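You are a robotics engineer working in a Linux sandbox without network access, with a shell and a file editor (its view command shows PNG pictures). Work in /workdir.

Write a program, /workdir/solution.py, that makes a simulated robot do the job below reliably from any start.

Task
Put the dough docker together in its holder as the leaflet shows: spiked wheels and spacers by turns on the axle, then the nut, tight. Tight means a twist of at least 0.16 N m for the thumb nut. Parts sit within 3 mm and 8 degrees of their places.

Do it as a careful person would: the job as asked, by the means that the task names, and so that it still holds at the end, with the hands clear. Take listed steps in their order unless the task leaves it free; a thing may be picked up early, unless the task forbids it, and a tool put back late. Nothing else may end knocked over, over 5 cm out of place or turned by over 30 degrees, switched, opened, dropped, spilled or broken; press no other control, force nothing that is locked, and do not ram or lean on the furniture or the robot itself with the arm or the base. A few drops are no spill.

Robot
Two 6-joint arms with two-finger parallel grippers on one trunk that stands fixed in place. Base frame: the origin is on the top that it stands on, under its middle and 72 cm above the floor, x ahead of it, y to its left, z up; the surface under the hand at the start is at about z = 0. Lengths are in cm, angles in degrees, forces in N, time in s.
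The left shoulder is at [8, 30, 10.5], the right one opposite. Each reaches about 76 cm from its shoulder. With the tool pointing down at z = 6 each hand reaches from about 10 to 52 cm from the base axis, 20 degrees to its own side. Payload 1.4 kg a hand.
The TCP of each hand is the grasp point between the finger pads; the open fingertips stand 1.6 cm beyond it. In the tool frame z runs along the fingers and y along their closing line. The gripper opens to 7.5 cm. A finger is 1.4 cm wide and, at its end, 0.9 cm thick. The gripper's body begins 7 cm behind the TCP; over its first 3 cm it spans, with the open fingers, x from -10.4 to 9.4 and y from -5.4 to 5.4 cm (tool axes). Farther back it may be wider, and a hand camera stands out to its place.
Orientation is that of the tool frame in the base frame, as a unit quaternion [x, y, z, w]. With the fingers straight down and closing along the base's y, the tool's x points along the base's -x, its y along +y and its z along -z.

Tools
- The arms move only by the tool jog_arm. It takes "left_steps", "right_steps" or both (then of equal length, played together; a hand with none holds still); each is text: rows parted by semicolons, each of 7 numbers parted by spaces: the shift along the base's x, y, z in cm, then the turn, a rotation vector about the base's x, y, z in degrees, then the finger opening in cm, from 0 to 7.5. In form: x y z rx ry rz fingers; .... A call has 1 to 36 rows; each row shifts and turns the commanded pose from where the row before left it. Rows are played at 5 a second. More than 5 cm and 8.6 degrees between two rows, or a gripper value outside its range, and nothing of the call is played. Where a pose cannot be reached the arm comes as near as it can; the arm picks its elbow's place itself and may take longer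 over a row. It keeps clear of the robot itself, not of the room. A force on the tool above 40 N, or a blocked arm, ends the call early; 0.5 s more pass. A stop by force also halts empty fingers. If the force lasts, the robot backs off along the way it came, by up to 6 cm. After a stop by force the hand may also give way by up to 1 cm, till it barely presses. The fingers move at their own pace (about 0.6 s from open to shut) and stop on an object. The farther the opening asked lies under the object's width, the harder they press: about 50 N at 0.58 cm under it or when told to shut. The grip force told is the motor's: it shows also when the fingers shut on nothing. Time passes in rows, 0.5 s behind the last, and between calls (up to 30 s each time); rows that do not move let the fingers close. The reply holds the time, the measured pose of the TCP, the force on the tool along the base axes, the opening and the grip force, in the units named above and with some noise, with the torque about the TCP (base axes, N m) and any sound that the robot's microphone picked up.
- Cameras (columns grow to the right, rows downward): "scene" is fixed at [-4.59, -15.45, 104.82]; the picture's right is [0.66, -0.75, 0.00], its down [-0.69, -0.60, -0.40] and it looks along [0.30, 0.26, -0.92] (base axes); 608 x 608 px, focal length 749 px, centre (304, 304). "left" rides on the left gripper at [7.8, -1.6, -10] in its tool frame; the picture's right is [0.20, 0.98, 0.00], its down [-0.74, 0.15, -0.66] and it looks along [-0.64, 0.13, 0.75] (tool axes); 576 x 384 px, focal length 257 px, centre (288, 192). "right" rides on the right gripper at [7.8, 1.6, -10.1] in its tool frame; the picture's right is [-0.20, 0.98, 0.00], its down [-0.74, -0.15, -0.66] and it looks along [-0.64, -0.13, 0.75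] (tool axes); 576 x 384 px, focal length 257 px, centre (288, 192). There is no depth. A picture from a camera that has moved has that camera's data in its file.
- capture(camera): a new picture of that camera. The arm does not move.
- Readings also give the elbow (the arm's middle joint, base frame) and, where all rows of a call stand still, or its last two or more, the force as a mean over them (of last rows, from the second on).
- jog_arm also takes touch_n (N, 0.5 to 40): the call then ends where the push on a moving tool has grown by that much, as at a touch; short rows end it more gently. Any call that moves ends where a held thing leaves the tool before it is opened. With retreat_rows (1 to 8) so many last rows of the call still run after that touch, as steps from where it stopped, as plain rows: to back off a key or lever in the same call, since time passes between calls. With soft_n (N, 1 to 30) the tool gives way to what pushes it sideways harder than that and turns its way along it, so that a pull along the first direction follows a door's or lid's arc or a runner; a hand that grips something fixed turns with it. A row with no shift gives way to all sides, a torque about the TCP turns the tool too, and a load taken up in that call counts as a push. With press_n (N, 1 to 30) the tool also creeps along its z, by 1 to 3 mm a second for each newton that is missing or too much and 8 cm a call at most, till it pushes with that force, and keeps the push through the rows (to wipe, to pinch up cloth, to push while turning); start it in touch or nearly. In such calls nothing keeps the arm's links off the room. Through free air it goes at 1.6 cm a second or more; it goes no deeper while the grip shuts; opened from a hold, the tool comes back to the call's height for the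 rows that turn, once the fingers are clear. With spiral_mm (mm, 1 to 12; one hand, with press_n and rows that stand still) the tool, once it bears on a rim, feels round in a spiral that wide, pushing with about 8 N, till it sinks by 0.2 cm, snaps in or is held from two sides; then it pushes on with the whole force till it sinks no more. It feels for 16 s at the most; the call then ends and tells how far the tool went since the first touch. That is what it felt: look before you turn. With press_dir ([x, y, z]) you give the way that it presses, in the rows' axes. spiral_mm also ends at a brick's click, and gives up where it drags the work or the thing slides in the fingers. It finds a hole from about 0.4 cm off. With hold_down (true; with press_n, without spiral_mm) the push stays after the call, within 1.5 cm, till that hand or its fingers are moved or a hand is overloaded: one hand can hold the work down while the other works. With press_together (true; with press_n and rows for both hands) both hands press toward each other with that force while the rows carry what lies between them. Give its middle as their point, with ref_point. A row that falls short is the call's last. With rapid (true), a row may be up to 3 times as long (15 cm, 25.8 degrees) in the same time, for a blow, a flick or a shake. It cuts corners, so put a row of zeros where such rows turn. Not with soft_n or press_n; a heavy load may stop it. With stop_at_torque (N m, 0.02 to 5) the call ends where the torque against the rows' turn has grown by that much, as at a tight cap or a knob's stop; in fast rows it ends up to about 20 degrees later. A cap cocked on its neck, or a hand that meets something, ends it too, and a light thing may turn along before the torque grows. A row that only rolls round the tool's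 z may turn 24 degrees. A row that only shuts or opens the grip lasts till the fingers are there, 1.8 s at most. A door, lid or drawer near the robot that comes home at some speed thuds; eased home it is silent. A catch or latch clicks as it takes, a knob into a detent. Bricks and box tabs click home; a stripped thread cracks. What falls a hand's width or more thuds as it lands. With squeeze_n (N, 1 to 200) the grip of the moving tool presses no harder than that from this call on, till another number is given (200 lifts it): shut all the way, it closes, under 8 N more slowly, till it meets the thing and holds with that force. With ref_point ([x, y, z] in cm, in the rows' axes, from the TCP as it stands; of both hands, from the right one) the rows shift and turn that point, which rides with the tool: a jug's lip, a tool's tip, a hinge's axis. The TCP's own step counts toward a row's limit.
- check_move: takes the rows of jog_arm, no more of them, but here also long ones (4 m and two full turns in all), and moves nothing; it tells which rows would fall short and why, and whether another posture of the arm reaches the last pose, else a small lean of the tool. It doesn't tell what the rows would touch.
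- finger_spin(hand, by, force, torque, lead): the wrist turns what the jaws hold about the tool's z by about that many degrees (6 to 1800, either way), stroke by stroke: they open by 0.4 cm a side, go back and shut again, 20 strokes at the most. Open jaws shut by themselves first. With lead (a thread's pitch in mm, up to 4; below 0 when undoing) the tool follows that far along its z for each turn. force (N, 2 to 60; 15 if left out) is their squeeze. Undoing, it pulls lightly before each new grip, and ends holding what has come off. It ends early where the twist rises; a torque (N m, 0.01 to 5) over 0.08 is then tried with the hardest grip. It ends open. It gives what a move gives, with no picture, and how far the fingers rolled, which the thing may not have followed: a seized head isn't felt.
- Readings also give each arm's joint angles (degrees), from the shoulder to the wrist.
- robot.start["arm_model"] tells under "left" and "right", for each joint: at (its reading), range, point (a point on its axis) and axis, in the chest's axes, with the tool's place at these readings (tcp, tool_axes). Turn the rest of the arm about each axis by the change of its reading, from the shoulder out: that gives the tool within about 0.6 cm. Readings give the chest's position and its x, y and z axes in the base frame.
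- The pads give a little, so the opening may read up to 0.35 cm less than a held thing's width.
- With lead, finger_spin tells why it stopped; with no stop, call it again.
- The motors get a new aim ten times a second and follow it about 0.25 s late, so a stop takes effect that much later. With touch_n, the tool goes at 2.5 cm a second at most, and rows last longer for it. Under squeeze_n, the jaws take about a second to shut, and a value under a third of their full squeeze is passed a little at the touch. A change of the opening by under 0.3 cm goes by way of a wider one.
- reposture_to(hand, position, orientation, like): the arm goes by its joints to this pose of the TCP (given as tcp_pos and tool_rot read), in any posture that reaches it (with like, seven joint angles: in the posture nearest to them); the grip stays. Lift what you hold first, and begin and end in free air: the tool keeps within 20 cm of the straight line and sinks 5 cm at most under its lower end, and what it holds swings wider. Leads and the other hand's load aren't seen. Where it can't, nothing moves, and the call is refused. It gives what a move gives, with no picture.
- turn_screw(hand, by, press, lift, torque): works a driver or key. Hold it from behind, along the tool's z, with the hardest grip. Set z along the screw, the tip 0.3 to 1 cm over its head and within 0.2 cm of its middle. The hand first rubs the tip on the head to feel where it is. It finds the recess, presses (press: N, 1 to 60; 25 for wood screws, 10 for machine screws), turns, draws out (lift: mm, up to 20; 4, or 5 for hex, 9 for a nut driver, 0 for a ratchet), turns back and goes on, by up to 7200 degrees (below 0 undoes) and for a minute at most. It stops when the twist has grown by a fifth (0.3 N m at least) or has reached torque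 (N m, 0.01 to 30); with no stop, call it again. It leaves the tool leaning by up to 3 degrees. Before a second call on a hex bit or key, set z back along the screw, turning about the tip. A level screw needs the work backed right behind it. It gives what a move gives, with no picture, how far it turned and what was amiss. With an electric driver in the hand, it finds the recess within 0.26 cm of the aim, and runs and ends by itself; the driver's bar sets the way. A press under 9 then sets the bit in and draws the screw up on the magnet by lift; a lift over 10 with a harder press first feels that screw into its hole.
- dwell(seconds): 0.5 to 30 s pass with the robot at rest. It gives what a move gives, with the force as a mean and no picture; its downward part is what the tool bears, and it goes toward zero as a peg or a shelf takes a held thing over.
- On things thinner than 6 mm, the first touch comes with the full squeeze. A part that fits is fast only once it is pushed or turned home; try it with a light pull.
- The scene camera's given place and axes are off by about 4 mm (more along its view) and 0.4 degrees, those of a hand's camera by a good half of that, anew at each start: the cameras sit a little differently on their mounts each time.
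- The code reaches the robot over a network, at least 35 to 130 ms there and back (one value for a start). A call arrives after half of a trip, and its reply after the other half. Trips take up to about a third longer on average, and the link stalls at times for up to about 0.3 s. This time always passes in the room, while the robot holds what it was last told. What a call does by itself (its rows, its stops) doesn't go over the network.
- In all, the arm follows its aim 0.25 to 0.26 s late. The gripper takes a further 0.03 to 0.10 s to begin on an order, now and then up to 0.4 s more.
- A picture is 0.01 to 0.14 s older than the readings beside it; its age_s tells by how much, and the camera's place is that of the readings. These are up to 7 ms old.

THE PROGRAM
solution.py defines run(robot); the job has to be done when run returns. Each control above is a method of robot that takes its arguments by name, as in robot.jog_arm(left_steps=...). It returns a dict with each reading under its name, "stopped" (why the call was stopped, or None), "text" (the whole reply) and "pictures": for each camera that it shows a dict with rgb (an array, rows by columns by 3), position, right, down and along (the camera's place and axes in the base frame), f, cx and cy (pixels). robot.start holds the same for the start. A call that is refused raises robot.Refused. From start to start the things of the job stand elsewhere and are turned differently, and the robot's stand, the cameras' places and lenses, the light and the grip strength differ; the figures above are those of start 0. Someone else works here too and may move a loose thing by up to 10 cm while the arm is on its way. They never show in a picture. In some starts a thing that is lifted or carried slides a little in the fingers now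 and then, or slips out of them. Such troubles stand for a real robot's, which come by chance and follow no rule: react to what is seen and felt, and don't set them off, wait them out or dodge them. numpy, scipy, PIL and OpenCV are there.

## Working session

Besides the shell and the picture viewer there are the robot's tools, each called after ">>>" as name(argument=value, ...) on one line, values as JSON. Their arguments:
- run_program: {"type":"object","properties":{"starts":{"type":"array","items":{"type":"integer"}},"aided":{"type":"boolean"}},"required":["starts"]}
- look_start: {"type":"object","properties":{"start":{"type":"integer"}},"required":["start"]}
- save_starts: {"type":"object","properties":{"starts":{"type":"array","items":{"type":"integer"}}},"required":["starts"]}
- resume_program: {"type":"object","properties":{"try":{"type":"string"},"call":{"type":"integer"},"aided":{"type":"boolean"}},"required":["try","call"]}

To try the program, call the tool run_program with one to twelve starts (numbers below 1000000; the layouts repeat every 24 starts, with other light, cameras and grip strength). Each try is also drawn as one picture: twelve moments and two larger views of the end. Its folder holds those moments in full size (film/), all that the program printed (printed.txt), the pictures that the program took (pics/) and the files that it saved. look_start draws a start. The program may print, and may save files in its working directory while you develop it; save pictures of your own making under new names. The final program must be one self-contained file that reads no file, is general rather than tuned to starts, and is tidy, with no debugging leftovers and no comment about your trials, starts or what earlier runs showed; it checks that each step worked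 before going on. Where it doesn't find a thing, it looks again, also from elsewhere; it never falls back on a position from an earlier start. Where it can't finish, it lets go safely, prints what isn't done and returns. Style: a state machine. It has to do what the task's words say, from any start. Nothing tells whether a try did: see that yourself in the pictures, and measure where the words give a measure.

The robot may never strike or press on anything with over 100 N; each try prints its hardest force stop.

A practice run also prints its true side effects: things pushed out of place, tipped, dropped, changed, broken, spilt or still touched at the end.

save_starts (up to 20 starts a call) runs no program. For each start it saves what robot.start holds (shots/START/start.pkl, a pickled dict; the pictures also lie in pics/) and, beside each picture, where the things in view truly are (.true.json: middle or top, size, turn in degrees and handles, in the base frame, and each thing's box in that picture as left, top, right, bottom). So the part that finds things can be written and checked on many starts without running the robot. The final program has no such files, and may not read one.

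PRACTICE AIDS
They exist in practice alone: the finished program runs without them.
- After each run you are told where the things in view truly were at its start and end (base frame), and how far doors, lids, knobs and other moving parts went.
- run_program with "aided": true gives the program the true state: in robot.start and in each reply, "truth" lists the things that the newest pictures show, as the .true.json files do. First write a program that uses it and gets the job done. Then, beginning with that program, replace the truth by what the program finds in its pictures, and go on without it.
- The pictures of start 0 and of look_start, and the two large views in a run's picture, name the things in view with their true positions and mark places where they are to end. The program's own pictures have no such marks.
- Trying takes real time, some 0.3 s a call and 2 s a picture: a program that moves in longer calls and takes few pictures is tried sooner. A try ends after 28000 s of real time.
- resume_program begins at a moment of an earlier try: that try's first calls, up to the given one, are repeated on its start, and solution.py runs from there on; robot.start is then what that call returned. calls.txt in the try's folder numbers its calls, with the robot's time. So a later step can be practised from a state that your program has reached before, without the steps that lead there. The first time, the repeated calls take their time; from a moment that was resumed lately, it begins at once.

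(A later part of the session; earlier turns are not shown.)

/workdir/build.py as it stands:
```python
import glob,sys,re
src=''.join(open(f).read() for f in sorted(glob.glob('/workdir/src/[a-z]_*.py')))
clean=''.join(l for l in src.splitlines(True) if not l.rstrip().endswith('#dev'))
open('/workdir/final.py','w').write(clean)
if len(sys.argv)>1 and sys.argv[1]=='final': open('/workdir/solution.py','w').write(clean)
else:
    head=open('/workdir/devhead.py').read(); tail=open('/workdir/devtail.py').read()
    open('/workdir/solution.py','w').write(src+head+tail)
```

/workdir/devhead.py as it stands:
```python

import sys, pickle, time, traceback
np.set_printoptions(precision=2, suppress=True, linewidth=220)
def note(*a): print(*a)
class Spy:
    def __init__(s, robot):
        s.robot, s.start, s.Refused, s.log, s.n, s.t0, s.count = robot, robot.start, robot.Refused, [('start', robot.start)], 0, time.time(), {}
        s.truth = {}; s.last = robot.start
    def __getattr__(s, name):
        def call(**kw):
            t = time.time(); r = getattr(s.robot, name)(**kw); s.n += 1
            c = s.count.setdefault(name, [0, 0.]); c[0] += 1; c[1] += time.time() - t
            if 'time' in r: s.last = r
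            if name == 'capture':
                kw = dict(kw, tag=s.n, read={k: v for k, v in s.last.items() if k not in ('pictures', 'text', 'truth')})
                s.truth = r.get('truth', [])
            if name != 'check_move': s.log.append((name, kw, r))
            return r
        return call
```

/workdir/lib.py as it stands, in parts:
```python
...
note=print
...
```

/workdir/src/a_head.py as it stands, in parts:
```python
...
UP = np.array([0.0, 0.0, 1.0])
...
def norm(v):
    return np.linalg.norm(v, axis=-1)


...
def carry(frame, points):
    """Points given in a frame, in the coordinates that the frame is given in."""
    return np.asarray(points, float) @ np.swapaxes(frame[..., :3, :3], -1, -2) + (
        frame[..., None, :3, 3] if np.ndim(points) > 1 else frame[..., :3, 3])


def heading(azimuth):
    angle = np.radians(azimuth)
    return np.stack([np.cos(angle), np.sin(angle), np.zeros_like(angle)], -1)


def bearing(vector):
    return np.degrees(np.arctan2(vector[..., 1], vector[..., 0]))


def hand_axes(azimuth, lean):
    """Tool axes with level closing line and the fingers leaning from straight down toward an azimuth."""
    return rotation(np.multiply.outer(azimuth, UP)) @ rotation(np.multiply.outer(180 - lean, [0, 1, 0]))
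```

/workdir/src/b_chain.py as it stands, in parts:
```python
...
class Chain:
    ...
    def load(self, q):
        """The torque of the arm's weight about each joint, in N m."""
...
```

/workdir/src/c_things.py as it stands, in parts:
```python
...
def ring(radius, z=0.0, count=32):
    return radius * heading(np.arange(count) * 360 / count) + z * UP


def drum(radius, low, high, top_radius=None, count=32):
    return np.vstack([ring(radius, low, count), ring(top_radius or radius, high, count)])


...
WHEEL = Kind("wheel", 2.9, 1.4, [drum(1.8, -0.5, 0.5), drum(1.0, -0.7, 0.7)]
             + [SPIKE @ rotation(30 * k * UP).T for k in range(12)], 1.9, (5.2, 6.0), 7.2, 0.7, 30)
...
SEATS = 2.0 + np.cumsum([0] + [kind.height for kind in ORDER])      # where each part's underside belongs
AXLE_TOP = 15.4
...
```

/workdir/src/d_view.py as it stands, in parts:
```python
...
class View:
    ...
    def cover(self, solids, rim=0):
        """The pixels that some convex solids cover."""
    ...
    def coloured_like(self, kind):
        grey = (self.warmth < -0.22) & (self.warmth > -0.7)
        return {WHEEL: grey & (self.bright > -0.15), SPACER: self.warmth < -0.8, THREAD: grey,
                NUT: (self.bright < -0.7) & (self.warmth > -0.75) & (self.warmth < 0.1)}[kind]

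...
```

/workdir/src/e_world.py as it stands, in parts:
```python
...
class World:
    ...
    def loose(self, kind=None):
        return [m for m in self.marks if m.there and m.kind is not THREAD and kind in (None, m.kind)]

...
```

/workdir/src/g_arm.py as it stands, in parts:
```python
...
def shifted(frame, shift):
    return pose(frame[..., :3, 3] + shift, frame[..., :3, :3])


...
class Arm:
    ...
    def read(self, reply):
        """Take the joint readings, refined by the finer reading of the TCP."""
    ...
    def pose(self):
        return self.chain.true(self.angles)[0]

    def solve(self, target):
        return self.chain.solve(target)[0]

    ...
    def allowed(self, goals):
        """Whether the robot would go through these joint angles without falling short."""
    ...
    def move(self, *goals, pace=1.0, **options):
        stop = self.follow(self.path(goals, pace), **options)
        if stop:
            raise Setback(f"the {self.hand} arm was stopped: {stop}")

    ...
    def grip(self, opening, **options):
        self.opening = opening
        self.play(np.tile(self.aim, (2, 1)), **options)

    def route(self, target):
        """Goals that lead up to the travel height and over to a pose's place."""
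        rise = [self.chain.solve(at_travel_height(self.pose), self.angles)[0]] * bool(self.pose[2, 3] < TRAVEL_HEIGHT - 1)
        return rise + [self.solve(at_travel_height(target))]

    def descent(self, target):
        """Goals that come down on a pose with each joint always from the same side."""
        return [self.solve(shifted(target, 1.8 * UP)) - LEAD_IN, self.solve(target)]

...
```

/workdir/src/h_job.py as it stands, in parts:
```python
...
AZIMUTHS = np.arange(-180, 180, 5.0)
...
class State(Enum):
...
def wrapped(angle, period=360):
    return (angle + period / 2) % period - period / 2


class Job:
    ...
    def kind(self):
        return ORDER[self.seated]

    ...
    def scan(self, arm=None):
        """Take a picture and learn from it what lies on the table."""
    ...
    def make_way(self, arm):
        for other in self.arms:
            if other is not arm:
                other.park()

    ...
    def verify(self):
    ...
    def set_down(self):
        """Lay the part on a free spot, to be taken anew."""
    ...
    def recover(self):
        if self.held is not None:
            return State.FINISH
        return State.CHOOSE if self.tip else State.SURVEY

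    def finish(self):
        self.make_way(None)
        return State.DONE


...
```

```bash
cd /workdir; cat src/f_room.py src/g_arm.py
```

```text
# ---------------------------------------------------------------- room for the hands

def box_distance(points, box):
    """Level distance from a box's footprint, below zero inside it."""
    out = np.maximum(box.min(0)[:2] - points[..., :2], points[..., :2] - box.max(0)[:2])
    return norm(np.maximum(out, 0)) + np.minimum(out.max(-1), 0)


def on_map(cells, points, outside):
    return sample(cells, (points[..., 1::-1] - GRID[0, 0, 1::-1]) / GRID_STEP, outside)


def hand_points(opening):
    """Points all over a gripper and its camera, in the tool frame."""
    solids = hand_solids(opening) + [block(7, 9.6, -2.9, 2.9, -12, -9), block(0, 7, -1, 1, -12.5, -11),
                                     block(-14, -8, -3, 3, -18, -13)]
    shares = np.linspace(0, 0.5, 4)[:, None, None, None]
    points = np.vstack([(solid + shares * (solid[:, None] - solid)).reshape(-1, 3) for solid in solids])
    return points[np.unique(np.round(points / [0.7, 0.4, 0.7]), axis=0, return_index=True)[1]]


class Room:
    """The holder's place, and what else the hands must keep clear of."""

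    def __init__(self, world):
        self.world, self.stack_top = world, 0.0
        feet = [chain.foot for chain in world.chains.values()]
        self.plates = [foot + block(-3.6, 3.6, -10, 10, 0, 0.8) for foot in feet]
        self.posts = [(foot, 5.0, 14.0) for foot in feet] + [(np.zeros(3), 5.3, 4.0), (np.zeros(3), 3.5, 60.0)]
        self.views, self.holder, self.unknown_distance = [], None, None

    def solids(self):
        """Convex pieces of the robot's stand and of the holder with the stack."""
        pieces = self.plates + [place + drum(radius, 0, min(top, 14)) for place, radius, top in self.posts]
        if self.holder is not None:
            pieces += [carry(self.holder, solid) for solid in HOLDER + [drum(WHEEL.radius, 0, self.stack_top)]]
        return pieces

    def add(self, view):
        self.views.append((view, cv2.erode(np.uint8(view.wood & (view.hidden == 0)), None)))

    def bare_table(self):
        return ndimage.binary_opening(np.max([view.from_above(wood) for view, wood in self.views], 0) > 0.5, iterations=2)

    def find_holder(self):
        """Find a plate among bare wood with a blue handle over it."""
        height = HANDLE[:, 2].mean()
        blue = sum(view.from_above(view.coloured_like(SPACER), height) for view, _ in self.views)
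        seen = sum(view.from_above(np.ones(wood.shape), height) for view, wood in self.views)
        maps = ((blue / np.maximum(seen, 1), HANDLE), (np.float32(~self.bare_table()), PLATE))
        steps = np.arange(-80, 81) * GRID_STEP
        around = np.stack(np.meshgrid(steps, steps, [0.0], indexing="ij"), -1)[:, :, 0]

        def trial(yaw):
            score = 0
            for cells, box in maps:
                distance = box_distance(around @ rotation(yaw * UP), box)
                inside, band = distance < 0, (distance > 0) & (distance < 1.5)
                score = score + cv2.filter2D(cells, -1, np.float32(inside / inside.sum() - band / band.sum()))
            return score.max(), yaw, GRID.reshape(-1, 3)[score.argmax()]

        rough = max(map(trial, np.arange(0, 360, 10.0)), key=lambda t: t[0])[1]
        score, yaw, place = max(map(trial, rough + np.arange(-6, 6.1)), key=lambda t: t[0])
        note("holder", score, yaw, place)  #dev
        self.holder = pose(place, rotation(yaw * UP)) if score > 0.8 else None
        return self.holder is not None

    def find_obstacles(self):
        """Whatever is neither bare table nor a known thing is an obstacle of unknown height."""
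        known = self.known_gaps(GRID, self.world.marks) < 1.2
        unknown = ndimage.binary_opening(~(self.bare_table() | known), iterations=2)
        self.unknown_distance = GRID_STEP * (ndimage.distance_transform_edt(~unknown)
                                             - ndimage.distance_transform_edt(unknown))

    def known_gaps(self, points, marks):
        """How far points are from the robot's stand, the holder, the stack and some loose parts."""
        local, axle = carry(np.linalg.inv(self.holder), points), self.holder[:3, 3]
        posts = self.posts + [(axle, 0.6, AXLE_TOP), (axle, WHEEL.radius, self.stack_top)] \
            + [(m.place, m.kind.radius, m.kind.height) for m in marks if m.kind is not THREAD]
        sides = [(box_distance(points, box), box[:, 2].max()) for box in self.plates] \
            + [(box_distance(local, box), box[:, 2].max()) for box in HOLDER] \
            + [(norm((points - place)[..., :2]) - radius, top) for place, radius, top in posts]
        return np.min([np.maximum(side, points[..., 2] - top) for side, top in sides], 0)

    def clearance(self, tools, opening, target=None):
        """About how many cm a hand has to spare at these poses; the taller an obstacle would have to be, the less it counts."""
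        local = hand_points(opening)
        points, margin = carry(tools, local), 0.06 * norm(local - [0, 0, 1.7])
        known = self.known_gaps(points, [mark for mark in self.world.loose() if mark is not target])
        side = on_map(self.unknown_distance, points, 10.0)
        low, high, tall = (np.min(np.maximum(side, points[..., 2] - top) - margin, -1) for top in (6, 11, 40))
        return np.minimum(np.min(known - margin, -1), low).clip(max=1.5) + 0.4 * high.clip(max=1) + 0.1 * tall.clip(max=1)


# ---------------------------------------------------------------- moving an arm

TRAVEL_HEIGHT = 21.5
FRICTION_LAG = np.array([0.4, 0.6, 0.6, 0.55, 0.55, 0.5])       # first guess of how far each joint trails its aim
LEAD_IN = np.array([1.5, 0, 0, 0, 2.0, 2.0])    # the joints that a descent leaves still come from this far off


class Setback(Exception):
    """A step did not work."""


def shifted(frame, shift):
    return pose(frame[..., :3, 3] + shift, frame[..., :3, :3])


def eased(rows):
    """The shares of a move done after each row, for a move that would take so many rows at its top speed."""
    count = int(rows) + 3
    speed = np.minimum(np.minimum(np.arange(count) + 1, np.arange(count)[::-1] + 0.5), 2)
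    return (np.cumsum(speed) / speed.sum())[:, None]


def at_travel_height(frame):
    return shifted(frame, (TRAVEL_HEIGHT - frame[2, 3]) * UP)


class Arm:
    """Moves one arm along paths of joint angles, each aim leading by the lag that it has learnt."""

    def __init__(self, robot, hand):
        start = robot.start
        self.robot, self.hand, self.side = robot, hand, 1 if hand == "left" else -1
        self.chain = Chain(start["arm_model"][hand], pose(start["chest position"], np.transpose(start["chest axes"])))
        self.lag, self.way = np.array([-FRICTION_LAG, FRICTION_LAG]), np.zeros(6)
        self.read(start)
        self.aim, self.opening, self.parked = self.reading, min(self.width, 7.5), False
        self.eye = carry(np.linalg.inv(self.pose), start["pictures"][hand]["position"])

    def read(self, reply):
        """Take the joint readings, refined by the finer reading of the TCP."""
        self.width, self.torque = reply[f"{self.hand}_grip_width"], reply[f"{self.hand}_torque"][2]
        self.force = reply[f"{self.hand}_wrist_force"]  #dev
        q = np.array(reply[f"{self.hand}_joint angles"])[self.chain.joints]
        tool, points, axes = self.chain.forward(q)
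        slope = np.radians(np.cross(axes, tool[:3, 3] - points))
        miss = reply[f"{self.hand}_tcp_pos"] - tool[:3, 3]
        self.reading = q + slope @ np.linalg.solve(slope.T @ slope + 1e-3 * np.eye(3), miss)

    @property
    def angles(self):
        return self.chain.less_backlash(self.reading, self.way)

    @property
    def pose(self):
        return self.chain.true(self.angles)[0]

    def solve(self, target):
        return self.chain.solve(target)[0]

    def reaches(self, targets):
        q, shift, twist = self.chain.solve(targets)
        return (shift < 0.03) & (twist < 0.3) & np.all(q - LEAD_IN > self.chain.range[:, 0] + 1, -1)

    def path(self, goals, pace=1.0):
        """Eased steps through some joint angles, with the TCP's radius, bearing and height changing evenly."""
        steps = [self.angles]
        for goal in goals:
            ends = np.array([steps[-1], goal])
            tools = self.chain.true(ends)[0]
            span = tools[:, :3, 3] - self.chain.foot
            polar = np.stack([norm(span[:, :2]), bearing(span), span[:, 2]], -1)
            share = eased(max(norm(span[1] - span[0]) / 3.2, norm(turn_between(*tools)) / 6, np.ptp(ends, axis=0).max() / 7) / pace)
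            seeds, (radius, swing, height) = ends[0] + share * (ends[1] - ends[0]), (polar[0] + share * (polar[1] - polar[0])).T
            places = self.chain.foot + radius[:, None] * heading(swing) + height[:, None] * UP
            steps.extend(self.chain.solve(pose(places, self.chain.true(seeds)[0][:, :3, :3]), seeds)[0])
        return np.array(steps[1:])

    def rows(self, aims):
        tools = self.chain.forward(np.vstack([self.aim, aims]))[0]
        rows = np.c_[np.diff(tools[:, :3, 3], axis=0), turn_between(tools[:-1], tools[1:]), [self.opening] * len(aims)]
        return {f"{self.hand}_steps": "; ".join(" ".join(f"{value:.4f}" for value in row) for row in rows)}

    def allowed(self, goals):
        """Whether the robot would go through these joint angles without falling short."""
        path = self.path(goals, pace=2.0)
        try:
            reply = self.robot.check_move(**self.rows(path[::-(len(path) // 36 + 1)][::-1]))
        except self.robot.Refused:
            return False
        self.verdict = reply["text"]  #dev
        return "fall short" not in reply["text"]

    def play(self, aims, **options):
        """Send the aims.  Returns why the call was stopped, if it was."""
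        self.parked = False
        for first in range(0, len(aims), 36):
            batch = aims[first:first + 36]
            reply = self.robot.jog_arm(**self.rows(batch), **options)
            self.read(reply)
            self.aim = batch[-1]
            if reply["stopped"] or "out of reach" in reply["text"]:
                self.aim = self.reading
                note("STOP", self.hand, reply["stopped"], [l for l in reply["text"].split("\n") if not l.startswith(("time", "left_", "right_", "chest"))])  #dev
                return reply["stopped"] or "a pose was out of reach"
        return None

    def follow(self, path, learn=True, **options):
        aims, last = [], self.angles
        lead, swept = self.aim - last, np.zeros(6)
        for q in path:
            step, last = q - last, q
            lead = lead + (np.where(step > 0, self.lag[1], self.lag[0]) - lead) * np.minimum(abs(step) / 0.25, 1)
            swept = np.clip(swept + step, -1, 1)
            self.way = np.clip(self.way + step / 0.15, -1, 1)
            aims.append(q + lead)
        stop = self.play(np.array(aims), **options)
        if learn and not stop:
            for lag, moved in zip(self.lag, (swept < -0.4, swept > 0.4)):
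                lag += 0.6 * moved * (np.clip(self.aim - self.angles, -1.8, 1.8) - lag)
        return stop

    def move(self, *goals, pace=1.0, **options):
        stop = self.follow(self.path(goals, pace), **options)
        if stop:
            raise Setback(f"the {self.hand} arm was stopped: {stop}")

    def shift(self, shift, **options):
        self.move(self.chain.solve(shifted(self.pose, shift), self.angles)[0], **options)

    def grip(self, opening, **options):
        self.opening = opening
        self.play(np.tile(self.aim, (2, 1)), **options)

    def route(self, target):
        """Goals that lead up to the travel height and over to a pose's place."""
        rise = [self.chain.solve(at_travel_height(self.pose), self.angles)[0]] * bool(self.pose[2, 3] < TRAVEL_HEIGHT - 1)
        return rise + [self.solve(at_travel_height(target))]

    def descent(self, target):
        """Goals that come down on a pose with each joint always from the same side."""
        return [self.solve(shifted(target, 1.8 * UP)) - LEAD_IN, self.solve(target)]

    def settle(self, target, tolerance, point=(0, 0, 0)):
        """Come down on a pose anew until a point of the tool misses its place by little."""
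        for _ in range(4):
            miss = carry(target, point) - carry(self.pose, point)
            note("   settle", miss, turn_between(self.pose, target), self.aim - self.angles)  #dev
            if norm(miss[:2]) < tolerance and abs(miss[2]) < 0.6:
                break
            self.move(*self.descent(target))

    def park(self):
        if not self.parked:
            self.move(*self.route(pose((28, 44 * self.side, 0), hand_axes(32 * self.side, 28))))
            self.parked = True
```

```bash
cd /workdir; cat src/h_job.py
```

```text
# ---------------------------------------------------------------- the job

# Where the left hand looks at the table from (x, y, azimuth, lean); the right hand mirrors them.
LOOKOUTS = [(30, 28, -30, 22), (38, 18, -75, 25), (34, 10, -120, 25), (20, 15, -55, 25), (13, 6, -20, 25), (14, 6, -85, 25)]
AZIMUTHS = np.arange(-180, 180, 5.0)
LEANS = (20, 25, 30, 10, 0)     # the arms reach the axle's top only with leaning fingers
GRASP_HEIGHT, PAD_AHEAD = 1.95, 0.35
SQUEEZE = 22
HOVER = 2.5                     # gap between a part and the axle's tip while they are lined up
SEARCH = [(0, 0), (0, 0), (0.15, 0), (-0.15, 0), (0, 0.15), (0, -0.15), (0.28, 0), (-0.28, 0)]
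MOST_SETBACKS = 25


class State(Enum):
    SURVEY = auto()
    CHOOSE = auto()
    GRASP = auto()
    THREAD = auto()
    LOWER = auto()
    VERIFY = auto()
    SET_DOWN = auto()
    SCREW = auto()
    RECOVER = auto()
    FINISH = auto()
    DONE = auto()


@dataclass
class Plan:
    """How to take a part; one taken with a lean that is of no use at the axle is first set down elsewhere."""
    mark: Mark
    arm: Arm
    azimuth: float
    lean: float
    direct: bool


def grasp_pose(place, azimuth, lean):
    return pose(place * [1, 1, 0] + GRASP_HEIGHT * UP - PAD_AHEAD * heading(azimuth), hand_axes(azimuth, lean))


def wrapped(angle, period=360):
    return (angle + period / 2) % period - period / 2


class Job:
    def __init__(self, robot):
        self.robot, self.arms = robot, [Arm(robot, hand) for hand in HANDS]
        self.world = World({arm.hand: arm.chain for arm in self.arms})
        self.room = Room(self.world)
        self.tip = self.plan = self.entry = None
        self.held = None        # the mouth of the bore of the part in the fingers, in the tool frame
        self.seated, self.setbacks, self.tight = 0, 0, False

    def run(self):
        state = State.SURVEY
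        while state is not State.DONE:
            note("==", state.name, self.seated)  #dev
            try:
                state = getattr(self, state.name.lower())()
            except (Setback, self.robot.Refused) as setback:
                print(f"{state.name.lower()}: {setback}")
                self.setbacks += 1
                state = State.DONE if state is State.FINISH else \
                    State.RECOVER if self.setbacks < MOST_SETBACKS else State.FINISH

    @property
    def kind(self):
        return ORDER[self.seated]

    # ------------------------------------------------------------ looking

    def look(self, arm=None):
        camera = arm.hand if arm else "scene"
        view = View(camera, self.robot.capture(camera=camera)["pictures"][camera], *((arm.reading, arm.way) if arm else ()))
        self.world.place_camera(view)
        if arm:
            view.hidden = view.cover([carry(view.tool, solid) for solid in hand_solids(arm.width)])
        return view

    def scan(self, arm=None):
        """Take a picture and learn from it what lies on the table."""
        view = self.look(arm)
        fingers = view.hidden
        carried = [] if self.held is None else [carry(view.tool, self.held) + drum(self.kind.radius + 0.3, -self.kind.height - 0.3, 0.3)]
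        view.hidden = fingers | view.cover(self.room.solids() + carried, 1)
        self.world.absorb(view)
        self.room.add(view)
        view.hidden = fingers
        return view

    def sight_tip(self, view, reach=0.5):
        """The axle's tip on this picture's ray to it, if it shows clearly."""
        sight = view.measure(THREAD, self.tip.place, reach * norm(view.slope(self.tip.place)[0]))
        note("   tip fit %.2f" % sight.fit, sight.pixel - view.pixels(self.tip.place))  #dev
        if sight.fit < 0.72:
            return None
        sight.mark, self.tip.sightings = self.tip, self.tip.sightings + 1
        self.world.include(view, [sight])
        return view.nearest(sight.pixel, self.tip.place)

    def sight_bore(self, view, expected):
        """The pixel of the bore of the part in the fingers."""
        sight = view.measure(BORE, expected, 11)
        note("   bore fit %.2f" % sight.fit, sight.pixel - view.pixels(expected), self.plan.arm.width)  #dev
        if sight.fit < 0.78 or not self.kind.widths[0] < self.plan.arm.width < self.kind.widths[1]:
            raise Setback(f"the {self.kind.name} is not well between the fingers")
        return sight.pixel

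    # ------------------------------------------------------------ planning

    def over_tip(self, azimuth, lean, gap):
        """The tool's pose that has the held part, or one as it would be held, so far over the axle's tip."""
        if self.held is None:
            return shifted(grasp_pose(self.tip.place, azimuth, lean), (self.tip.place[2] + gap) * UP)
        axes = hand_axes(azimuth, lean)
        return pose(self.tip.place + (gap + self.kind.rim) * UP - axes @ self.held, axes)

    def entries(self, arm, lean):
        """Azimuths from which an arm can thread a part, first those with bare table behind the tip."""
        over = self.over_tip(AZIMUTHS, lean, HOVER)
        fine = arm.reaches(shifted(over, 1.8 * UP)) & arm.reaches(shifted(over, -8 * UP))
        eyes = carry(over, arm.eye)[:, None, None]
        rays = self.tip.place + np.array([0.3, -0.6, -1.5])[:, None, None] * UP - eyes
        behind = (eyes + rays * (np.array([8.0, 4.0, 0.7])[:, None] - eyes[..., 2:]) / rays[..., 2:])
        bare = np.minimum(self.room.known_gaps(behind, self.world.loose()),
                          on_map(self.room.unknown_distance, behind[:, :, 2:], 0.0)).min((1, 2)).clip(max=2.2)
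        cost = np.abs(wrapped(AZIMUTHS - bearing(self.tip.place - arm.chain.foot))) / 40 - bare
        return [azimuth for _, azimuth in sorted(zip(cost[fine], AZIMUTHS[fine]))]

    def plans(self):
        """All ways of taking a part of the kind that is due, the best first."""
        self.room.find_obstacles()
        direct = {(arm, lean): lean >= 15 and len(self.entries(arm, lean)) > 8 for arm in self.arms for lean in LEANS}
        rated = []
        for mark in self.world.loose(self.kind):
            azimuths = AZIMUTHS[::2] if not mark.kind.period else AZIMUTHS[::3] + mark.yaw % 15
            bonus = 0.4 * (norm((mark.place - self.tip.place)[:2]) < 11) + 0.3 * min(mark.sightings, 3) - 0.5 * mark.failures
            for lean in LEANS:
                grasps = grasp_pose(mark.place, azimuths, lean)
                room = self.room.clearance(grasps, mark.kind.opening, mark)
                for arm in self.arms:
                    span = (mark.place - arm.chain.foot)[:2]
                    twist = np.abs(wrapped(azimuths - bearing(span)))
                    merit = room + bonus - twist / 200 - abs(norm(span) - 28) / 50 - abs(lean - 20) / 50 + direct[arm, lean]
                    fine = arm.reaches(grasps) & arm.reaches(shifted(grasps, 4 * UP)) & (room > -0.5)
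                    rated += [(m, Plan(mark, arm, azimuth, lean, direct[arm, lean]), r)
                              for m, azimuth, r in zip(merit[fine], azimuths[fine], room[fine])]
        rated.sort(key=lambda t: -t[0])
        for m, p, r in rated: p.dev = "merit %.2f room %.2f" % (m, r)  #dev
        return [plan for _, plan, _ in rated]

    def make_way(self, arm):
        for other in self.arms:
            if other is not arm:
                other.park()

    # ------------------------------------------------------------ the states

    def survey(self):
        """Find the parts, the holder and the axle's tip, and with them the errors of arms and cameras."""
        self.make_way(None)
        self.room.views, self.room.holder, self.tip = [], None, None
        self.scan()
        for arm in self.arms:
            self.make_way(arm)
            for x, y, azimuth, lean in LOOKOUTS:
                route = arm.route(pose((x, y * arm.side, 0), hand_axes(azimuth * arm.side, lean)))
                if arm.allowed(route):
                    arm.move(*route)
                    self.scan(arm)
            if not self.room.find_holder():
                continue
            self.room.find_obstacles()
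            self.tip = self.tip or self.world.add(Mark(THREAD, self.room.holder[:3, 3] + AXLE_TOP * UP))
            tried = []
            for azimuth in self.entries(arm, 28):
                route = arm.route(shifted(self.over_tip(azimuth, 28, 0), -1.5 * heading(azimuth)))
                if len(tried) < 3 and all(abs(azimuth - other) >= 25 for other in tried) and arm.allowed(route):
                    arm.move(*route)
                    self.sight_tip(self.scan(arm), 0.6 if self.tip.sightings else 1.3)
                    tried.append(azimuth)
        if not self.tip or self.tip.sightings < 2:
            self.tip = None
            raise Setback("the axle was not found")
        self.room.holder[:2, 3] = self.tip.place[:2]
        note("tip", self.tip.place, [(m.kind.name, m.sightings, m.place[:2]) for m in self.world.loose()])  #dev
        return State.CHOOSE

    def choose(self):
        """Pick a part, an arm and a direction that the robot allows."""
        refused = []
        for plan in self.plans():
            if any(p.mark is plan.mark and p.arm is plan.arm and abs(wrapped(p.azimuth - plan.azimuth)) < 8
                   and abs(p.lean - plan.lean) < 8 for p in refused):
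                continue
            self.make_way(plan.arm)
            grasp = grasp_pose(plan.mark.place, plan.azimuth, plan.lean)
            note("plan", plan.mark.place, plan.arm.hand, plan.azimuth, plan.lean, plan.direct, plan.dev)  #dev
            if plan.arm.allowed(plan.arm.route(grasp) + plan.arm.descent(grasp)):
                self.plan = plan
                return State.GRASP
            note("     ", plan.arm.verdict[:150])  #dev
            refused.append(plan)
            if len(refused) > 80:
                break
        self.tip = None
        raise Setback(f"no {self.kind.name} can be seen and reached")

    def grasp(self):
        """Come down over the part, correcting by sight, and take it."""
        plan, arm, kind = self.plan, self.plan.arm, self.kind

        def locate():
            view = self.scan(arm)
            sight = next((sight for sight in view.sights if sight.mark is plan.mark), None)
            if not sight:
                plan.mark.failures += 1
                raise Setback(f"the {kind.name} is not where it was")
            return grasp_pose(view.at_height(sight.pixel, kind.height / 2), plan.azimuth, plan.lean)

        arm.opening = kind.opening
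        grasp = grasp_pose(plan.mark.place, plan.azimuth, plan.lean)
        arm.move(*arm.route(grasp), arm.solve(shifted(grasp, 7 * UP)))
        arm.move(*arm.descent(shifted(locate(), 2.2 * UP)))
        grasp = locate()
        arm.settle(shifted(grasp, 2.2 * UP), 0.12)
        arm.move(arm.solve(grasp), learn=False)
        note("   down", (grasp - arm.pose)[:3, 3], turn_between(arm.pose, grasp), arm.force)  #dev
        arm.grip(0, squeeze_n=SQUEEZE)
        view = self.look(arm)
        expected = view.tool[:3, 3] * [1, 1, 0] + PAD_AHEAD * heading(plan.azimuth) + kind.rim * UP
        plan.mark.failures += 1
        self.held = carry(np.linalg.inv(view.tool), view.at_height(self.sight_bore(view, expected), kind.rim))
        note("   held", self.held, "yaw", wrapped(plan.mark.yaw - plan.azimuth, 30), (grasp - arm.pose)[:3, 3])  #dev
        plan.mark.there = False
        return State.THREAD if plan.direct else State.SET_DOWN

    def line_up(self, aside):
        """Bring the held part over the tip by sight.  Returns where its bore's mouth is when it lies on the tip."""
        arm, axes = self.plan.arm, hand_axes(self.entry, self.plan.lean)
        for _ in range(3):
            view = self.scan(arm)
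            tip, expected = self.sight_tip(view), carry(view.tool, self.held)
            bore = view.nearest(self.sight_bore(view, expected), expected)
            self.held = carry(np.linalg.inv(view.tool), bore)
            goal = (self.tip.place if tip is None else tip) + aside + self.kind.rim * UP
            note("   miss", goal - bore)  #dev
            arm.settle(pose(goal + HOVER * UP - axes @ self.held, axes), 0.07, self.held)
            if norm((goal - bore)[:2]) < 0.2:
                break
        return goal

    def thread(self):
        """Carry the part to the axle and put it over the tip."""
        arm, lean = self.plan.arm, self.plan.lean
        for self.entry in self.entries(arm, lean)[:12]:
            over = self.over_tip(self.entry, lean, HOVER)
            route = arm.route(over) + arm.descent(over)
            if arm.allowed(route + [arm.solve(shifted(over, -8 * UP))]):
                break
            note("   entry refused", self.entry, arm.verdict[:150])  #dev
        else:
            return State.SET_DOWN
        note("   entry", self.entry)  #dev
        arm.move(*route)
        for ahead, left in SEARCH:
            goal = self.line_up(ahead * heading(self.entry) + left * heading(self.entry + 90))
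            goal = goal - (0.6 if self.kind is NUT else 0.9) * UP
            arm.shift(goal - carry(arm.pose, self.held), pace=0.5, learn=False)
            note("   in", goal - carry(arm.pose, self.held), arm.force, arm.aim - arm.angles)  #dev
            self.look(arm)  #dev
            if carry(arm.pose, self.held)[2] - goal[2] < 0.3:
                return State.SCREW if self.kind is NUT else State.LOWER
            arm.move(arm.solve(shifted(arm.pose, 2 * UP)), *arm.descent(self.over_tip(self.entry, lean, HOVER)))
        return State.SET_DOWN

    def lower(self):
        """Take the part down the axle as far as the hand can go, and let go."""
        arm = self.plan.arm
        underside = carry(arm.pose, self.held)[2] - self.kind.rim
        goal = max(SEATS[self.seated] + 0.25, AXLE_TOP - 5)
        arm.shift((goal - underside) * UP, pace=0.6, learn=False)
        note("   low", carry(arm.pose, self.held)[2] - self.kind.rim - goal, arm.force)  #dev
        arm.grip(self.kind.opening)
        self.held = None
        return State.VERIFY

    def verify(self):
        arm = self.plan.arm
        arm.move(arm.solve(self.over_tip(self.entry, self.plan.lean, HOVER)))
        view = self.scan(arm)
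        self.sight_tip(view)
        self.seated += 1
        self.room.stack_top = SEATS[self.seated]
        return State.CHOOSE

    def set_down(self):
        """Lay the part on a free spot, to be taken anew."""
        arm, spots = self.plan.arm, GRID[::8, ::8].reshape(-1, 3)
        free = np.minimum(self.room.known_gaps(spots, self.world.loose()), on_map(self.room.unknown_distance, spots, 0.0))
        merit = free.clip(max=8) - abs(norm(spots - arm.chain.foot) - 28) / 5 - norm(spots - arm.pose[:3, 3]) / 20
        for spot in spots[np.argsort(-merit)[:15]]:
            turns = np.arange(-60, 61, 15)
            places = grasp_pose(spot, bearing(spot - arm.chain.foot) + turns, self.plan.lean)
            place = shifted(places[np.argmax(self.room.clearance(places, self.kind.opening) - abs(turns) / 200)], 0.3 * UP)
            route = arm.route(place) + arm.descent(place)
            if arm.allowed(route):
                arm.move(*route, learn=False)
                arm.grip(self.kind.opening)
                self.held = None
                arm.shift(7 * UP)
                self.scan(arm)
                return State.CHOOSE
        raise Setback(f"there is no spot to lay the {self.kind.name} on")

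    def around_nut(self, azimuth, underside):
        return shifted(grasp_pose(self.tip.place, azimuth, self.plan.lean), (underside + 0.2) * UP)

    def arc(self, first, last, high, low, step=7.0):
        share = eased(abs(last - first) / step)[:, 0]
        return self.plan.arm.solve(self.around_nut(first + share * (last - first), (high + share * (low - high))[:, None]))

    def screw(self):
        arm = self.plan.arm
        arm.grip(NUT.opening)
        self.held = None
        underside = AXLE_TOP - 0.7
        turns = self.entry + np.arange(-90, 91, 5.0)
        fine = arm.reaches(self.around_nut(turns, underside + 0.5)) & arm.reaches(self.around_nut(turns, SEATS[-2] - 0.5))
        note(turns[fine])  #dev
        runs = ndimage.label(fine)[0]
        turns = turns[runs == runs[18]]
        first, last, azimuth = turns[-1], turns[0], self.entry
        first, last = min(first, self.entry + 65), max(last, self.entry - 65)
        note(arm.allowed(list(self.arc(azimuth, first, underside, underside, 20)) + list(self.arc(first, last, underside, underside, 20))), arm.verdict[:300])  #dev
        stops = 0
        for stroke in range(50):
            arm.opening = NUT.opening
            arm.follow(np.vstack([arm.angles, self.arc(azimuth, first, underside, underside)]))
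            back = arm.torque
            view = self.look(arm)
            sight = view.measure(NUT, self.tip.place * [1, 1, 0] + (underside + NUT.height / 2) * UP, 8)
            heights = np.arange(13, 17, 0.02)
            seen = heights[norm(view.pixels(self.tip.place * [1, 1, 0] + (heights[:, None] + NUT.height / 2) * UP) - sight.pixel).argmin()]
            note("stroke", stroke, "%.2f seen %.2f fit %.2f" % (underside, seen, sight.fit), (self.around_nut(first, underside) - arm.pose)[:3, 3], [(t['centre'], t['yaw'], t['tilt']) for t in self.robot.truth if t['name'] == 'thumb nut' or 'frame' in t['name']])  #dev
            if sight.fit > 0.6:
                underside = (underside + seen) / 2
            arm.grip(0, squeeze_n=[22, 12, 16][stops % 3] if stops else SQUEEZE)
            shut = arm.torque
            near = underside < SEATS[-2] + 0.2
            stop = arm.follow(self.arc(first, last, underside - 0.15, underside - 0.2, 3 if near else 7), learn=False, stop_at_torque=0.15 + 0.05 * stops)
            azimuth = first + wrapped(bearing(-arm.pose[:3, 0]) - first)
            note("    torque back %.2f shut %.2f end %.2f" % (back, shut, arm.torque), stop, "az %.0f of %.0f..%.0f" % (azimuth, first, last), arm.width, arm.force, (self.around_nut(azimuth, underside) - arm.pose)[:3, 3], arm.aim - arm.angles)  #dev
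            if stop and underside < SEATS[-2] + 0.2:
                stops += 1
                if stops > 3:
                    break
            underside -= 0.04
        arm.grip(NUT.opening)
        self.look(arm)
        return State.FINISH

    def recover(self):
        if self.held is not None:
            return State.FINISH
        return State.CHOOSE if self.tip else State.SURVEY

    def finish(self):
        self.make_way(None)
        return State.DONE


def run(robot):
    Job(robot).run()
```

View /workdir/start0/pics/000_scene.png

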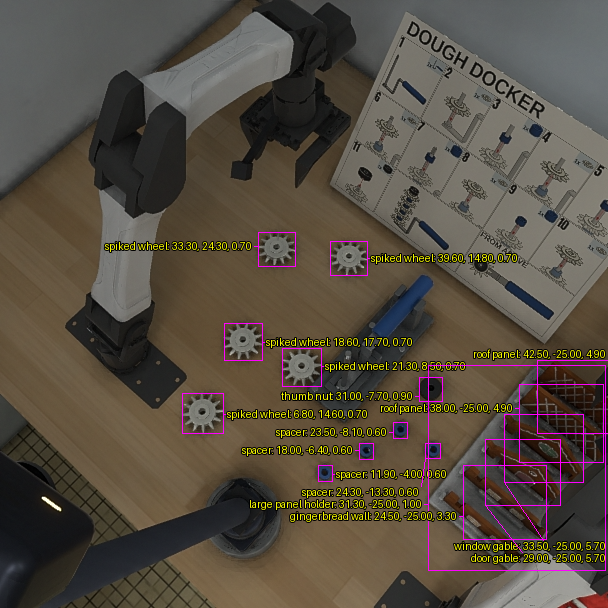

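```bash
cd /workdir; ls runs; du -sh runs; df -h /workdir | tail -1; cat lib.py; cat o.sh last.sh; ls runs/018_start4 runs/016*; cat vt.py
```

```text
003_start0
004_start0
005_start0
006_start0
007_start0
008_start0
009_start0
010_start0
011_start0
012_start0
013_start0
014_start0
015_start0
016_start10
016_start16
016_start2
016_start23
016_start4
016_start7
017_start4
018_start10
018_start16
018_start4
019_start10
019_start16
019_start4
019_start5
366M	runs
/dev/vda        252G  1.9G   80G   3% /
import numpy as np, pickle, sys, glob, time
note=print
for f in sorted(glob.glob('/workdir/src/[a-f]_*.py')): exec(open(f).read())
np.set_printoptions(precision=2,suppress=True,linewidth=200)
KIND={'spiked wheel':WHEEL,'spacer':SPACER,'thumb nut':NUT}
def load(run):
    L=pickle.load(open(f'/workdir/runs/{run}/log.pkl','rb')); st=L[0][1]
    chest=pose(st['chest position'],np.array(st['chest axes']).T); C={h:Chain(st['arm_model'][h],chest) for h in HANDS}
    V=[];T={}
    for e in L:
        if e[0]=='capture':
            c=e[1]['camera']; p=e[2]['pictures'][c]
            v=View(c,p,None if c=='scene' else np.array(e[1]['read'][c+'_joint angles'])[C[c].joints],np.zeros(6)); v.tag=e[1]['tag']; v.rgb=p['rgb']; v.read=e[1]['read']; v.truth=e[2].get('truth',[]); V.append(v)
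            for t in v.truth:
                if t['name'] in KIND: T[tuple(t['centre'])]=t
    return st,C,V,list(T.values())
def load2(run):
    L=pickle.load(open(glob.glob(f'/workdir/runs/{run}*/log.pkl')[0],'rb')); V={}
    for e in L:
        if e[0]=='capture':
            k=e[1]; c=k['camera']; p=e[2]['pictures'][c]; v=View(c,p,k['reading'],k['way']); v.pose=k['pose']; v.tool=k['tool']; v.rgb=p['rgb']; v.k=k; v.truth=e[2].get('truth',[])
            if c!='scene': v.width=k['read'][c+'_grip_width']; v.hidden=v.cover([carry(v.tool,s) for s in hand_solids(v.width)])
            V[k['tag']]=v
    return V
def crop(v,c,w,h,z,pts=()):
    c=np.round(c).astype(int); im=cv2.resize(np.pad(v.rgb,((300,300),(300,300),(0,0)))[c[1]+300-h:c[1]+300+h,c[0]+300-w:c[0]+300+w],None,fx=z,fy=z,interpolation=cv2.INTER_CUBIC)
    for p in pts:
        p=((p-c+[w+.5,h+.5])*z).astype(int)
        if 0<=p[0]<im.shape[1] and 0<=p[1]<im.shape[0]: im[p[1],p[0]]=(0,255,0)
    return im
# usage: o.sh run [width] [tail]
sed 's/  */ /g; s/\[ /[/g' /workdir/runs/$1/out.txt | cut -c1-${2:-170} | tail -${3:-1000}
d=$(ls -d /workdir/runs/* | tail -1); sed 's/  */ /g' $d/out.txt | cut -c1-${1:-200}
runs/016_start10:
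calls.txt
film.png
log.pkl
out.txt
printed.txt
solution.py

runs/016_start16:
calls.txt
film.png
log.pkl
out.txt
printed.txt
solution.py

runs/016_start2:
calls.txt
film.png
log.pkl
out.txt
printed.txt
solution.py

runs/016_start23:
calls.txt
film.png
log.pkl
out.txt
printed.txt
solution.py

runs/016_start4:
calls.txt
film.png
log.pkl
out.txt
printed.txt
solution.py

runs/016_start7:
calls.txt
film.png
log.pkl
out.txt
printed.txt
solution.py

runs/018_start4:
calls.txt
film.png
out.txt
printed.txt
solution.py
import numpy as np, pickle, json, cv2
from scipy.spatial.transform import Rotation as Rot
from scipy.optimize import least_squares
np.set_printoptions(precision=2,suppress=True,linewidth=200)
def camR(p): return np.array([p['right'],p['down'],p['along']]).T
def proj(p,X,R=None,t=None):
    R=camR(p) if R is None else R; t=p['position'] if t is None else t
    c=(np.asarray(X,float)-t)@R
    return c[...,:2]/c[...,2:]*p['f']+[p['cx'],p['cy']]
def caps(run):
    L=pickle.load(open(f'runs/{run}/log.pkl','rb'))
    return [(e[1],e[2]['pictures'][e[1]['camera']]) for e in L if e[0]=='capture']
def truth(s):
    th={}
    for c in ['scene','left','right']:
        for t in json.load(open(f'shots/{s}/pics/000_{c}.true.json'))['things']: th[(t['name'],tuple(t['centre'][:2]))]=t
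    return list(th.values())
def sheet(ims,cols,fn,gain=1.0):
    h=max(i.shape[0] for i in ims); w=max(i.shape[1] for i in ims)
    rows=(len(ims)+cols-1)//cols
    S=np.zeros((rows*h,cols*w,3),np.uint8)
    for k,i in enumerate(ims): S[k//cols*h:k//cols*h+i.shape[0],k%cols*w:k%cols*w+i.shape[1]]=np.clip(i*gain,0,255)
    cv2.imwrite(fn,S[...,::-1])
```

```bash
cd /workdir; python - <<'E'
import pickle,glob,numpy as np
for s in range(0,24,2):
    st=pickle.load(open(f'shots/{s}/start.pkl','rb')); p=st['pictures']['scene']; print(s,np.round(p['position'],1),round(p['f']),np.round(p['along'],2))
E
cat runs/018_start4/printed.txt | tail -30 | cut -c1-300; sh o.sh 018_start4 200 45
```

```text
0 [ -4.6 -15.4 104.8] 749 [ 0.3   0.26 -0.92]
2 [-11.1 -47.5  89.9] 629 [ 0.35  0.56 -0.75]
4 [  4.8 -16.1 105.5] 611 [ 0.2   0.28 -0.94]
6 [  0.5  -2.  104.3] 683 [ 0.19  0.   -0.98]
8 [  7.6  -3.7 107.8] 656 [ 0.18  0.07 -0.98]
10 [ -1.9 -19.3 104.1] 790 [ 0.3   0.32 -0.9 ]
12 [  4.5  -7.4 106.4] 592 [ 0.22  0.17 -0.96]
14 [  4.9  -3.5 109.8] 660 [ 0.16  0.05 -0.99]
16 [ -3.9  -5.9 106.8] 779 [ 0.25  0.03 -0.97]
18 [ -2.5 -10.2 107.7] 616 [ 0.32  0.2  -0.92]
20 [-11.6 -20.9 144.1] 835 [ 0.25  0.26 -0.93]
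22 [ -0.6   1.1 102.6] 667 [ 0.24  0.02 -0.97]
seated 8 tight False setbacks 2 real 702 cpu 119 sim 442.2 {'jog_arm': (124, 411), 'capture': (76, 119), 'check_move': (45, 54)}
 in [0.01 0.03 0.18] [3.6, 4.3, 2.5] [0.34 -0.92 0.4 -0.48 0.85 0.51]
 [213 truth [([27.9, 6.9, 14.8], 0)] [0. -0.04 0.05] ]
== LOWER 7
 low -0.0953526104524034 [3.7, 3.2, 1.7]
== VERIFY 7
 [217 truth [([27.9, 6.9, 11.7], 0)] ]
 tip fit 0.91 [-0.24 -0.06]
== CHOOSE 8
plan [15.58 19.88 0.69] left 38.0 20 True merit 3.20 room 2.00
 left hand would fall short: row 15, 16, 17 (row 15: the arm would meet the robot's body; short by 0.9 cm and 1.0 degrees; no clear posture reaches the
plan [15.58 19.88 0.69] left -127.0 20 True merit 3.18 room 1.96
 left hand would fall short: row 22, 23 (row 22: the arm would meet the robot's body; short by 1.2 cm and 1.0 degrees; no clear posture reaches the las
plan [15.58 19.88 0.69] left -142.0 20 True merit 3.14 room 2.00
 left hand would fall short: row 22, 23, 24, 25 (row 22: the arm would meet the robot's body; short by 0.9 cm and 2.0 degrees; no clear posture reaches
plan [15.58 19.88 0.69] right 38.0 25 True merit 3.14 room 2.00
== GRASP 8
 settle [0.04 -0.3 -0.5 ] [-0.43 -0.38 -0.4 ] [0.34 -0.68 1.63 -1.44 0.94 0.63]
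 settle [-0.04 -0.04 -0.04] [0.08 -0.14 -0.07] [0.41 -0.8 1.6 -1.5 0.89 0.62]
STOP right None ["right hand out of reach, approached as far as the arm can: row 2 (row 2: the arm would meet the robot's body; short by 1.3 cm and 1.0 degrees)", "right joints allow a turn about the 
grasp: the right arm was stopped: a pose was out of reach
== RECOVER 8
== CHOOSE 8
plan [15.58 19.88 0.69] left -128.0 20 True merit 3.21 room 2.00
 left hand would fall short: row 23, 24 (row 23: the arm would meet the robot's body; short by 1.2 cm and 1.0 degrees; no clear posture reaches the las
plan [15.58 19.88 0.69] left 37.0 20 True merit 3.20 room 2.00
 left hand would fall short: row 16, 17 (row 16: the arm would meet the robot's body; short by 0.4 cm and 0.0 degrees; no clear posture reaches the las
plan [15.58 19.88 0.69] left -143.0 20 True merit 3.14 room 2.00
 left hand would fall short: row 22, 23, 24, 25 (row 22: the arm would meet the robot's body; short by 0.8 cm and 1.0 degrees; no clear posture reaches
plan [15.58 19.88 0.69] right 37.0 25 True merit 3.13 room 2.00
 right hand would fall short: row 22 (row 22: the arm would meet the robot's body; short by 0.6 cm and 1.0 degrees; no clear posture reaches the last p
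plan [15.58 19.88 0.69] left 22.0 20 True merit 3.09 room 1.82
 left hand would fall short: row 13, 14, 15, 16, 17 (row 13: the arm would meet the robot's body; short by 2.7 cm and 3.0 degrees; another posture of t
plan [15.58 19.88 0.69] left 7.0 20 True merit 3.05 room 1.70
== GRASP 8
 settle [0.03 -0. 0.1 ] [0.19 -0.44 -0.02] [0.46 0.37 0.42 -0.67 0.93 0.19]
 down [-0.02 0.03 0.02] [-0.26 -0.25 0.02] [-0.2, 0.2, 1.6]
 bore fit 0.93 [-1.76 -0.54] 5.72
 held [-0.15 -0.1 0.53] yaw 0.0 [0.02 -0.07 0.18]
== THREAD 8
 entry -65.0
STOP left stopped in row 9 (left hand): the held thing left the tool; the commanded pose is now the measured one ["left joints allow a turn about the tool's z of: [120.0, -70.0]", 'heard: thud', 'stop
thread: the left arm was stopped: stopped in row 9 (left hand): the held thing left the tool; the commanded pose is now the measured one
== RECOVER 8
== FINISH 8
seated 8 tight False setbacks 2 real 702 cpu 119 sim 442.2 {'jog_arm': (124, 411), 'capture': (76, 119), 'check_move': (45, 54)}
```

```bash
cd /workdir; python - <<'E'
import re
p='src/h_job.py'; s=open(p).read()
a=s.index("    def verify(self):"); b=s.index("    def set_down(self):")
s=s[:a]+'''    def verify(self):
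        """Look at the stack, and count the part that was due if it is there."""
        arm, handle = self.plan.arm, bearing(self.room.holder[:3, 0])
        azimuths = AZIMUTHS[np.abs(wrapped(AZIMUTHS - handle)) < 125]
        shares, tried = [], []
        for azimuth in sorted(azimuths, key=lambda a: abs(wrapped(a - bearing(self.tip.place - arm.chain.foot)))):
            if all(abs(azimuth - other) >= 30 for other in tried):
                tried.append(azimuth)
                arm.move(*arm.route(pose(self.tip.place - 5 * heading(azimuth), hand_axes(azimuth, 22))))
                shares.append(self.seat_share(self.scan(arm)))
                note("   share %.2f" % shares[-1])  #dev
                if abs(np.mean(shares) - 0.5) > 0.25 or len(shares) == 3:
                    break
        if np.mean(shares) > 0.5:
            self.seated += 1
            self.room.stack_top = SEATS[self.seated]
        return State.CHOOSE

'''+s[b:]
s=s.replace('''    # ------------------------------------------------------------ planning
''','''    def seat_share(self, view):
        """How much of the seat of the part that is due shows that part's colour."""
        seat = self.tip.place * [1, 1, 0] + SEATS[self.seated] * UP
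        face = view.cover([seat + ring(0.8 if self.seated else WHEEL.core - 0.3)])
        axle = view.cover([seat + drum(0.5, 0, AXLE_TOP - seat[2])])
        return view.coloured_like(self.kind)[face > axle].mean()

    # ------------------------------------------------------------ planning
''')
a=s.index("    def recover(self):"); b=s.index("    def finish(self):")
s=s[:a]+'''    def recover(self):
        """Keep only a part that is well held and clear of the axle; else let go, get clear and look round."""
        if self.plan:
            arm = self.plan.arm
            if self.held is not None and not arm.lost and self.kind.widths[0] < arm.width < self.kind.widths[1]:
                offset = carry(arm.pose, self.held) - self.kind.rim * UP - self.tip.place
                if norm(offset[:2]) > 0.6 or offset[2] > -0.4:
                    return State.SET_DOWN
            arm.grip(self.kind.opening)
            self.held = None
        if not self.tip:
            return State.SURVEY
        self.make_way(None)
        self.scan()
        note("   marks", [(m.kind.name, m.sightings, m.place[:2]) for m in self.world.loose()])  #dev
        return State.VERIFY if self.plan else State.CHOOSE

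'''+s[b:]
s=s.replace('''            if plan.arm.allowed(plan.arm.route(grasp) + plan.arm.descent(grasp)):''','''            lower = shifted(grasp, -0.5 * UP)
            if plan.arm.allowed(plan.arm.route(grasp) + plan.arm.descent(grasp) + [plan.arm.solve(lower)]):''')
s=s.replace('''        if self.setbacks''','''        if self.setbacks''')
open(p,'w').write(s)
p='src/g_arm.py'; s=open(p).read()
s=s.replace('''            self.aim = batch[-1]
''','''            self.aim, self.lost = batch[-1], "left the tool" in (reply["stopped"] or "")
''')
s=s.replace('''self.aim, self.opening, self.parked = self.reading, min(self.width, 7.5), False''','''self.aim, self.opening, self.parked, self.lost = self.reading, min(self.width, 7.5), False, False''')
open(p,'w').write(s)
E
cat > devtail.py <<'E'

NAMES = {'wheel': 'spiked wheel', 'spacer': 'spacer', 'nut': 'thumb nut'}
_look = Job.look
def look(self, arm=None):
    v = _look(self, arm); spy = self.robot; v.n = spy.n; spy.log[-1][1].update(way=v.way, reading=v.q, pose=v.pose, tool=v.tool, held=self.held, tip=None if self.tip is None else self.tip.place, seated=self.seated, holder=self.room.holder)
    for p in spy.log[-1][2]['pictures'].values(): p['png'] = cv2.imencode('.png', p.pop('rgb'))[1]
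    if spy.truth and self.seated < 10 and self.tip is not None:
        ts = [t for t in spy.truth if t['name'] == NAMES[self.kind.name] and t['centre'][2] > 1.2 and t['centre'][2] > SEATS[self.seated] - .3]
        odd = [t for t in spy.truth if t['name'] in NAMES.values() and (t['tilt'] > 3 or 1 < t['centre'][2] < 2.5) and t not in ts]
        print('   [%d' % spy.n, v.camera, [(t['centre'], t['tilt']) for t in ts], '' if self.held is None else carry(v.tool, self.held) - self.tip.place, ['ODD', [(t['name'], t['centre'], t['tilt']) for t in odd]] if odd else '', ']')
    else: print('   [%d' % spy.n, v.camera, ']')
    return v
Job.look = look
def run(robot):
    out = sys.stdout; sys.stdout = open('out.txt', 'w', buffering=1); spy = Spy(robot); job = Job(spy)
    try: job.run()
    except Exception: traceback.print_exc(file=sys.stdout)
    finally:
        s = 'seated %d tight %s setbacks %d real %.0f cpu %.0f sim %s %s' % (job.seated, job.tight, job.setbacks, time.time() - spy.t0, time.process_time(), spy.last['time'], {k: (a, round(b)) for k, (a, b) in spy.count.items()})
        print(s); print(s, file=out); pickle.dump(spy.log, open('log.pkl', 'wb'))
E
python - <<'E'
s=open('/workdir/lib.py').read()
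s=s.replace("k=e[1]; c=k['camera']; p=e[2]['pictures'][c]; v=","k=e[1]; c=k['camera']; p=e[2]['pictures'][c]\n            if 'png' in p: p['rgb']=cv2.imdecode(p['png'],1)\n            v=")
open('/workdir/lib.py','w').write(s)
E
python build.py; python -c "import solution"
```

```text
(no output)
```

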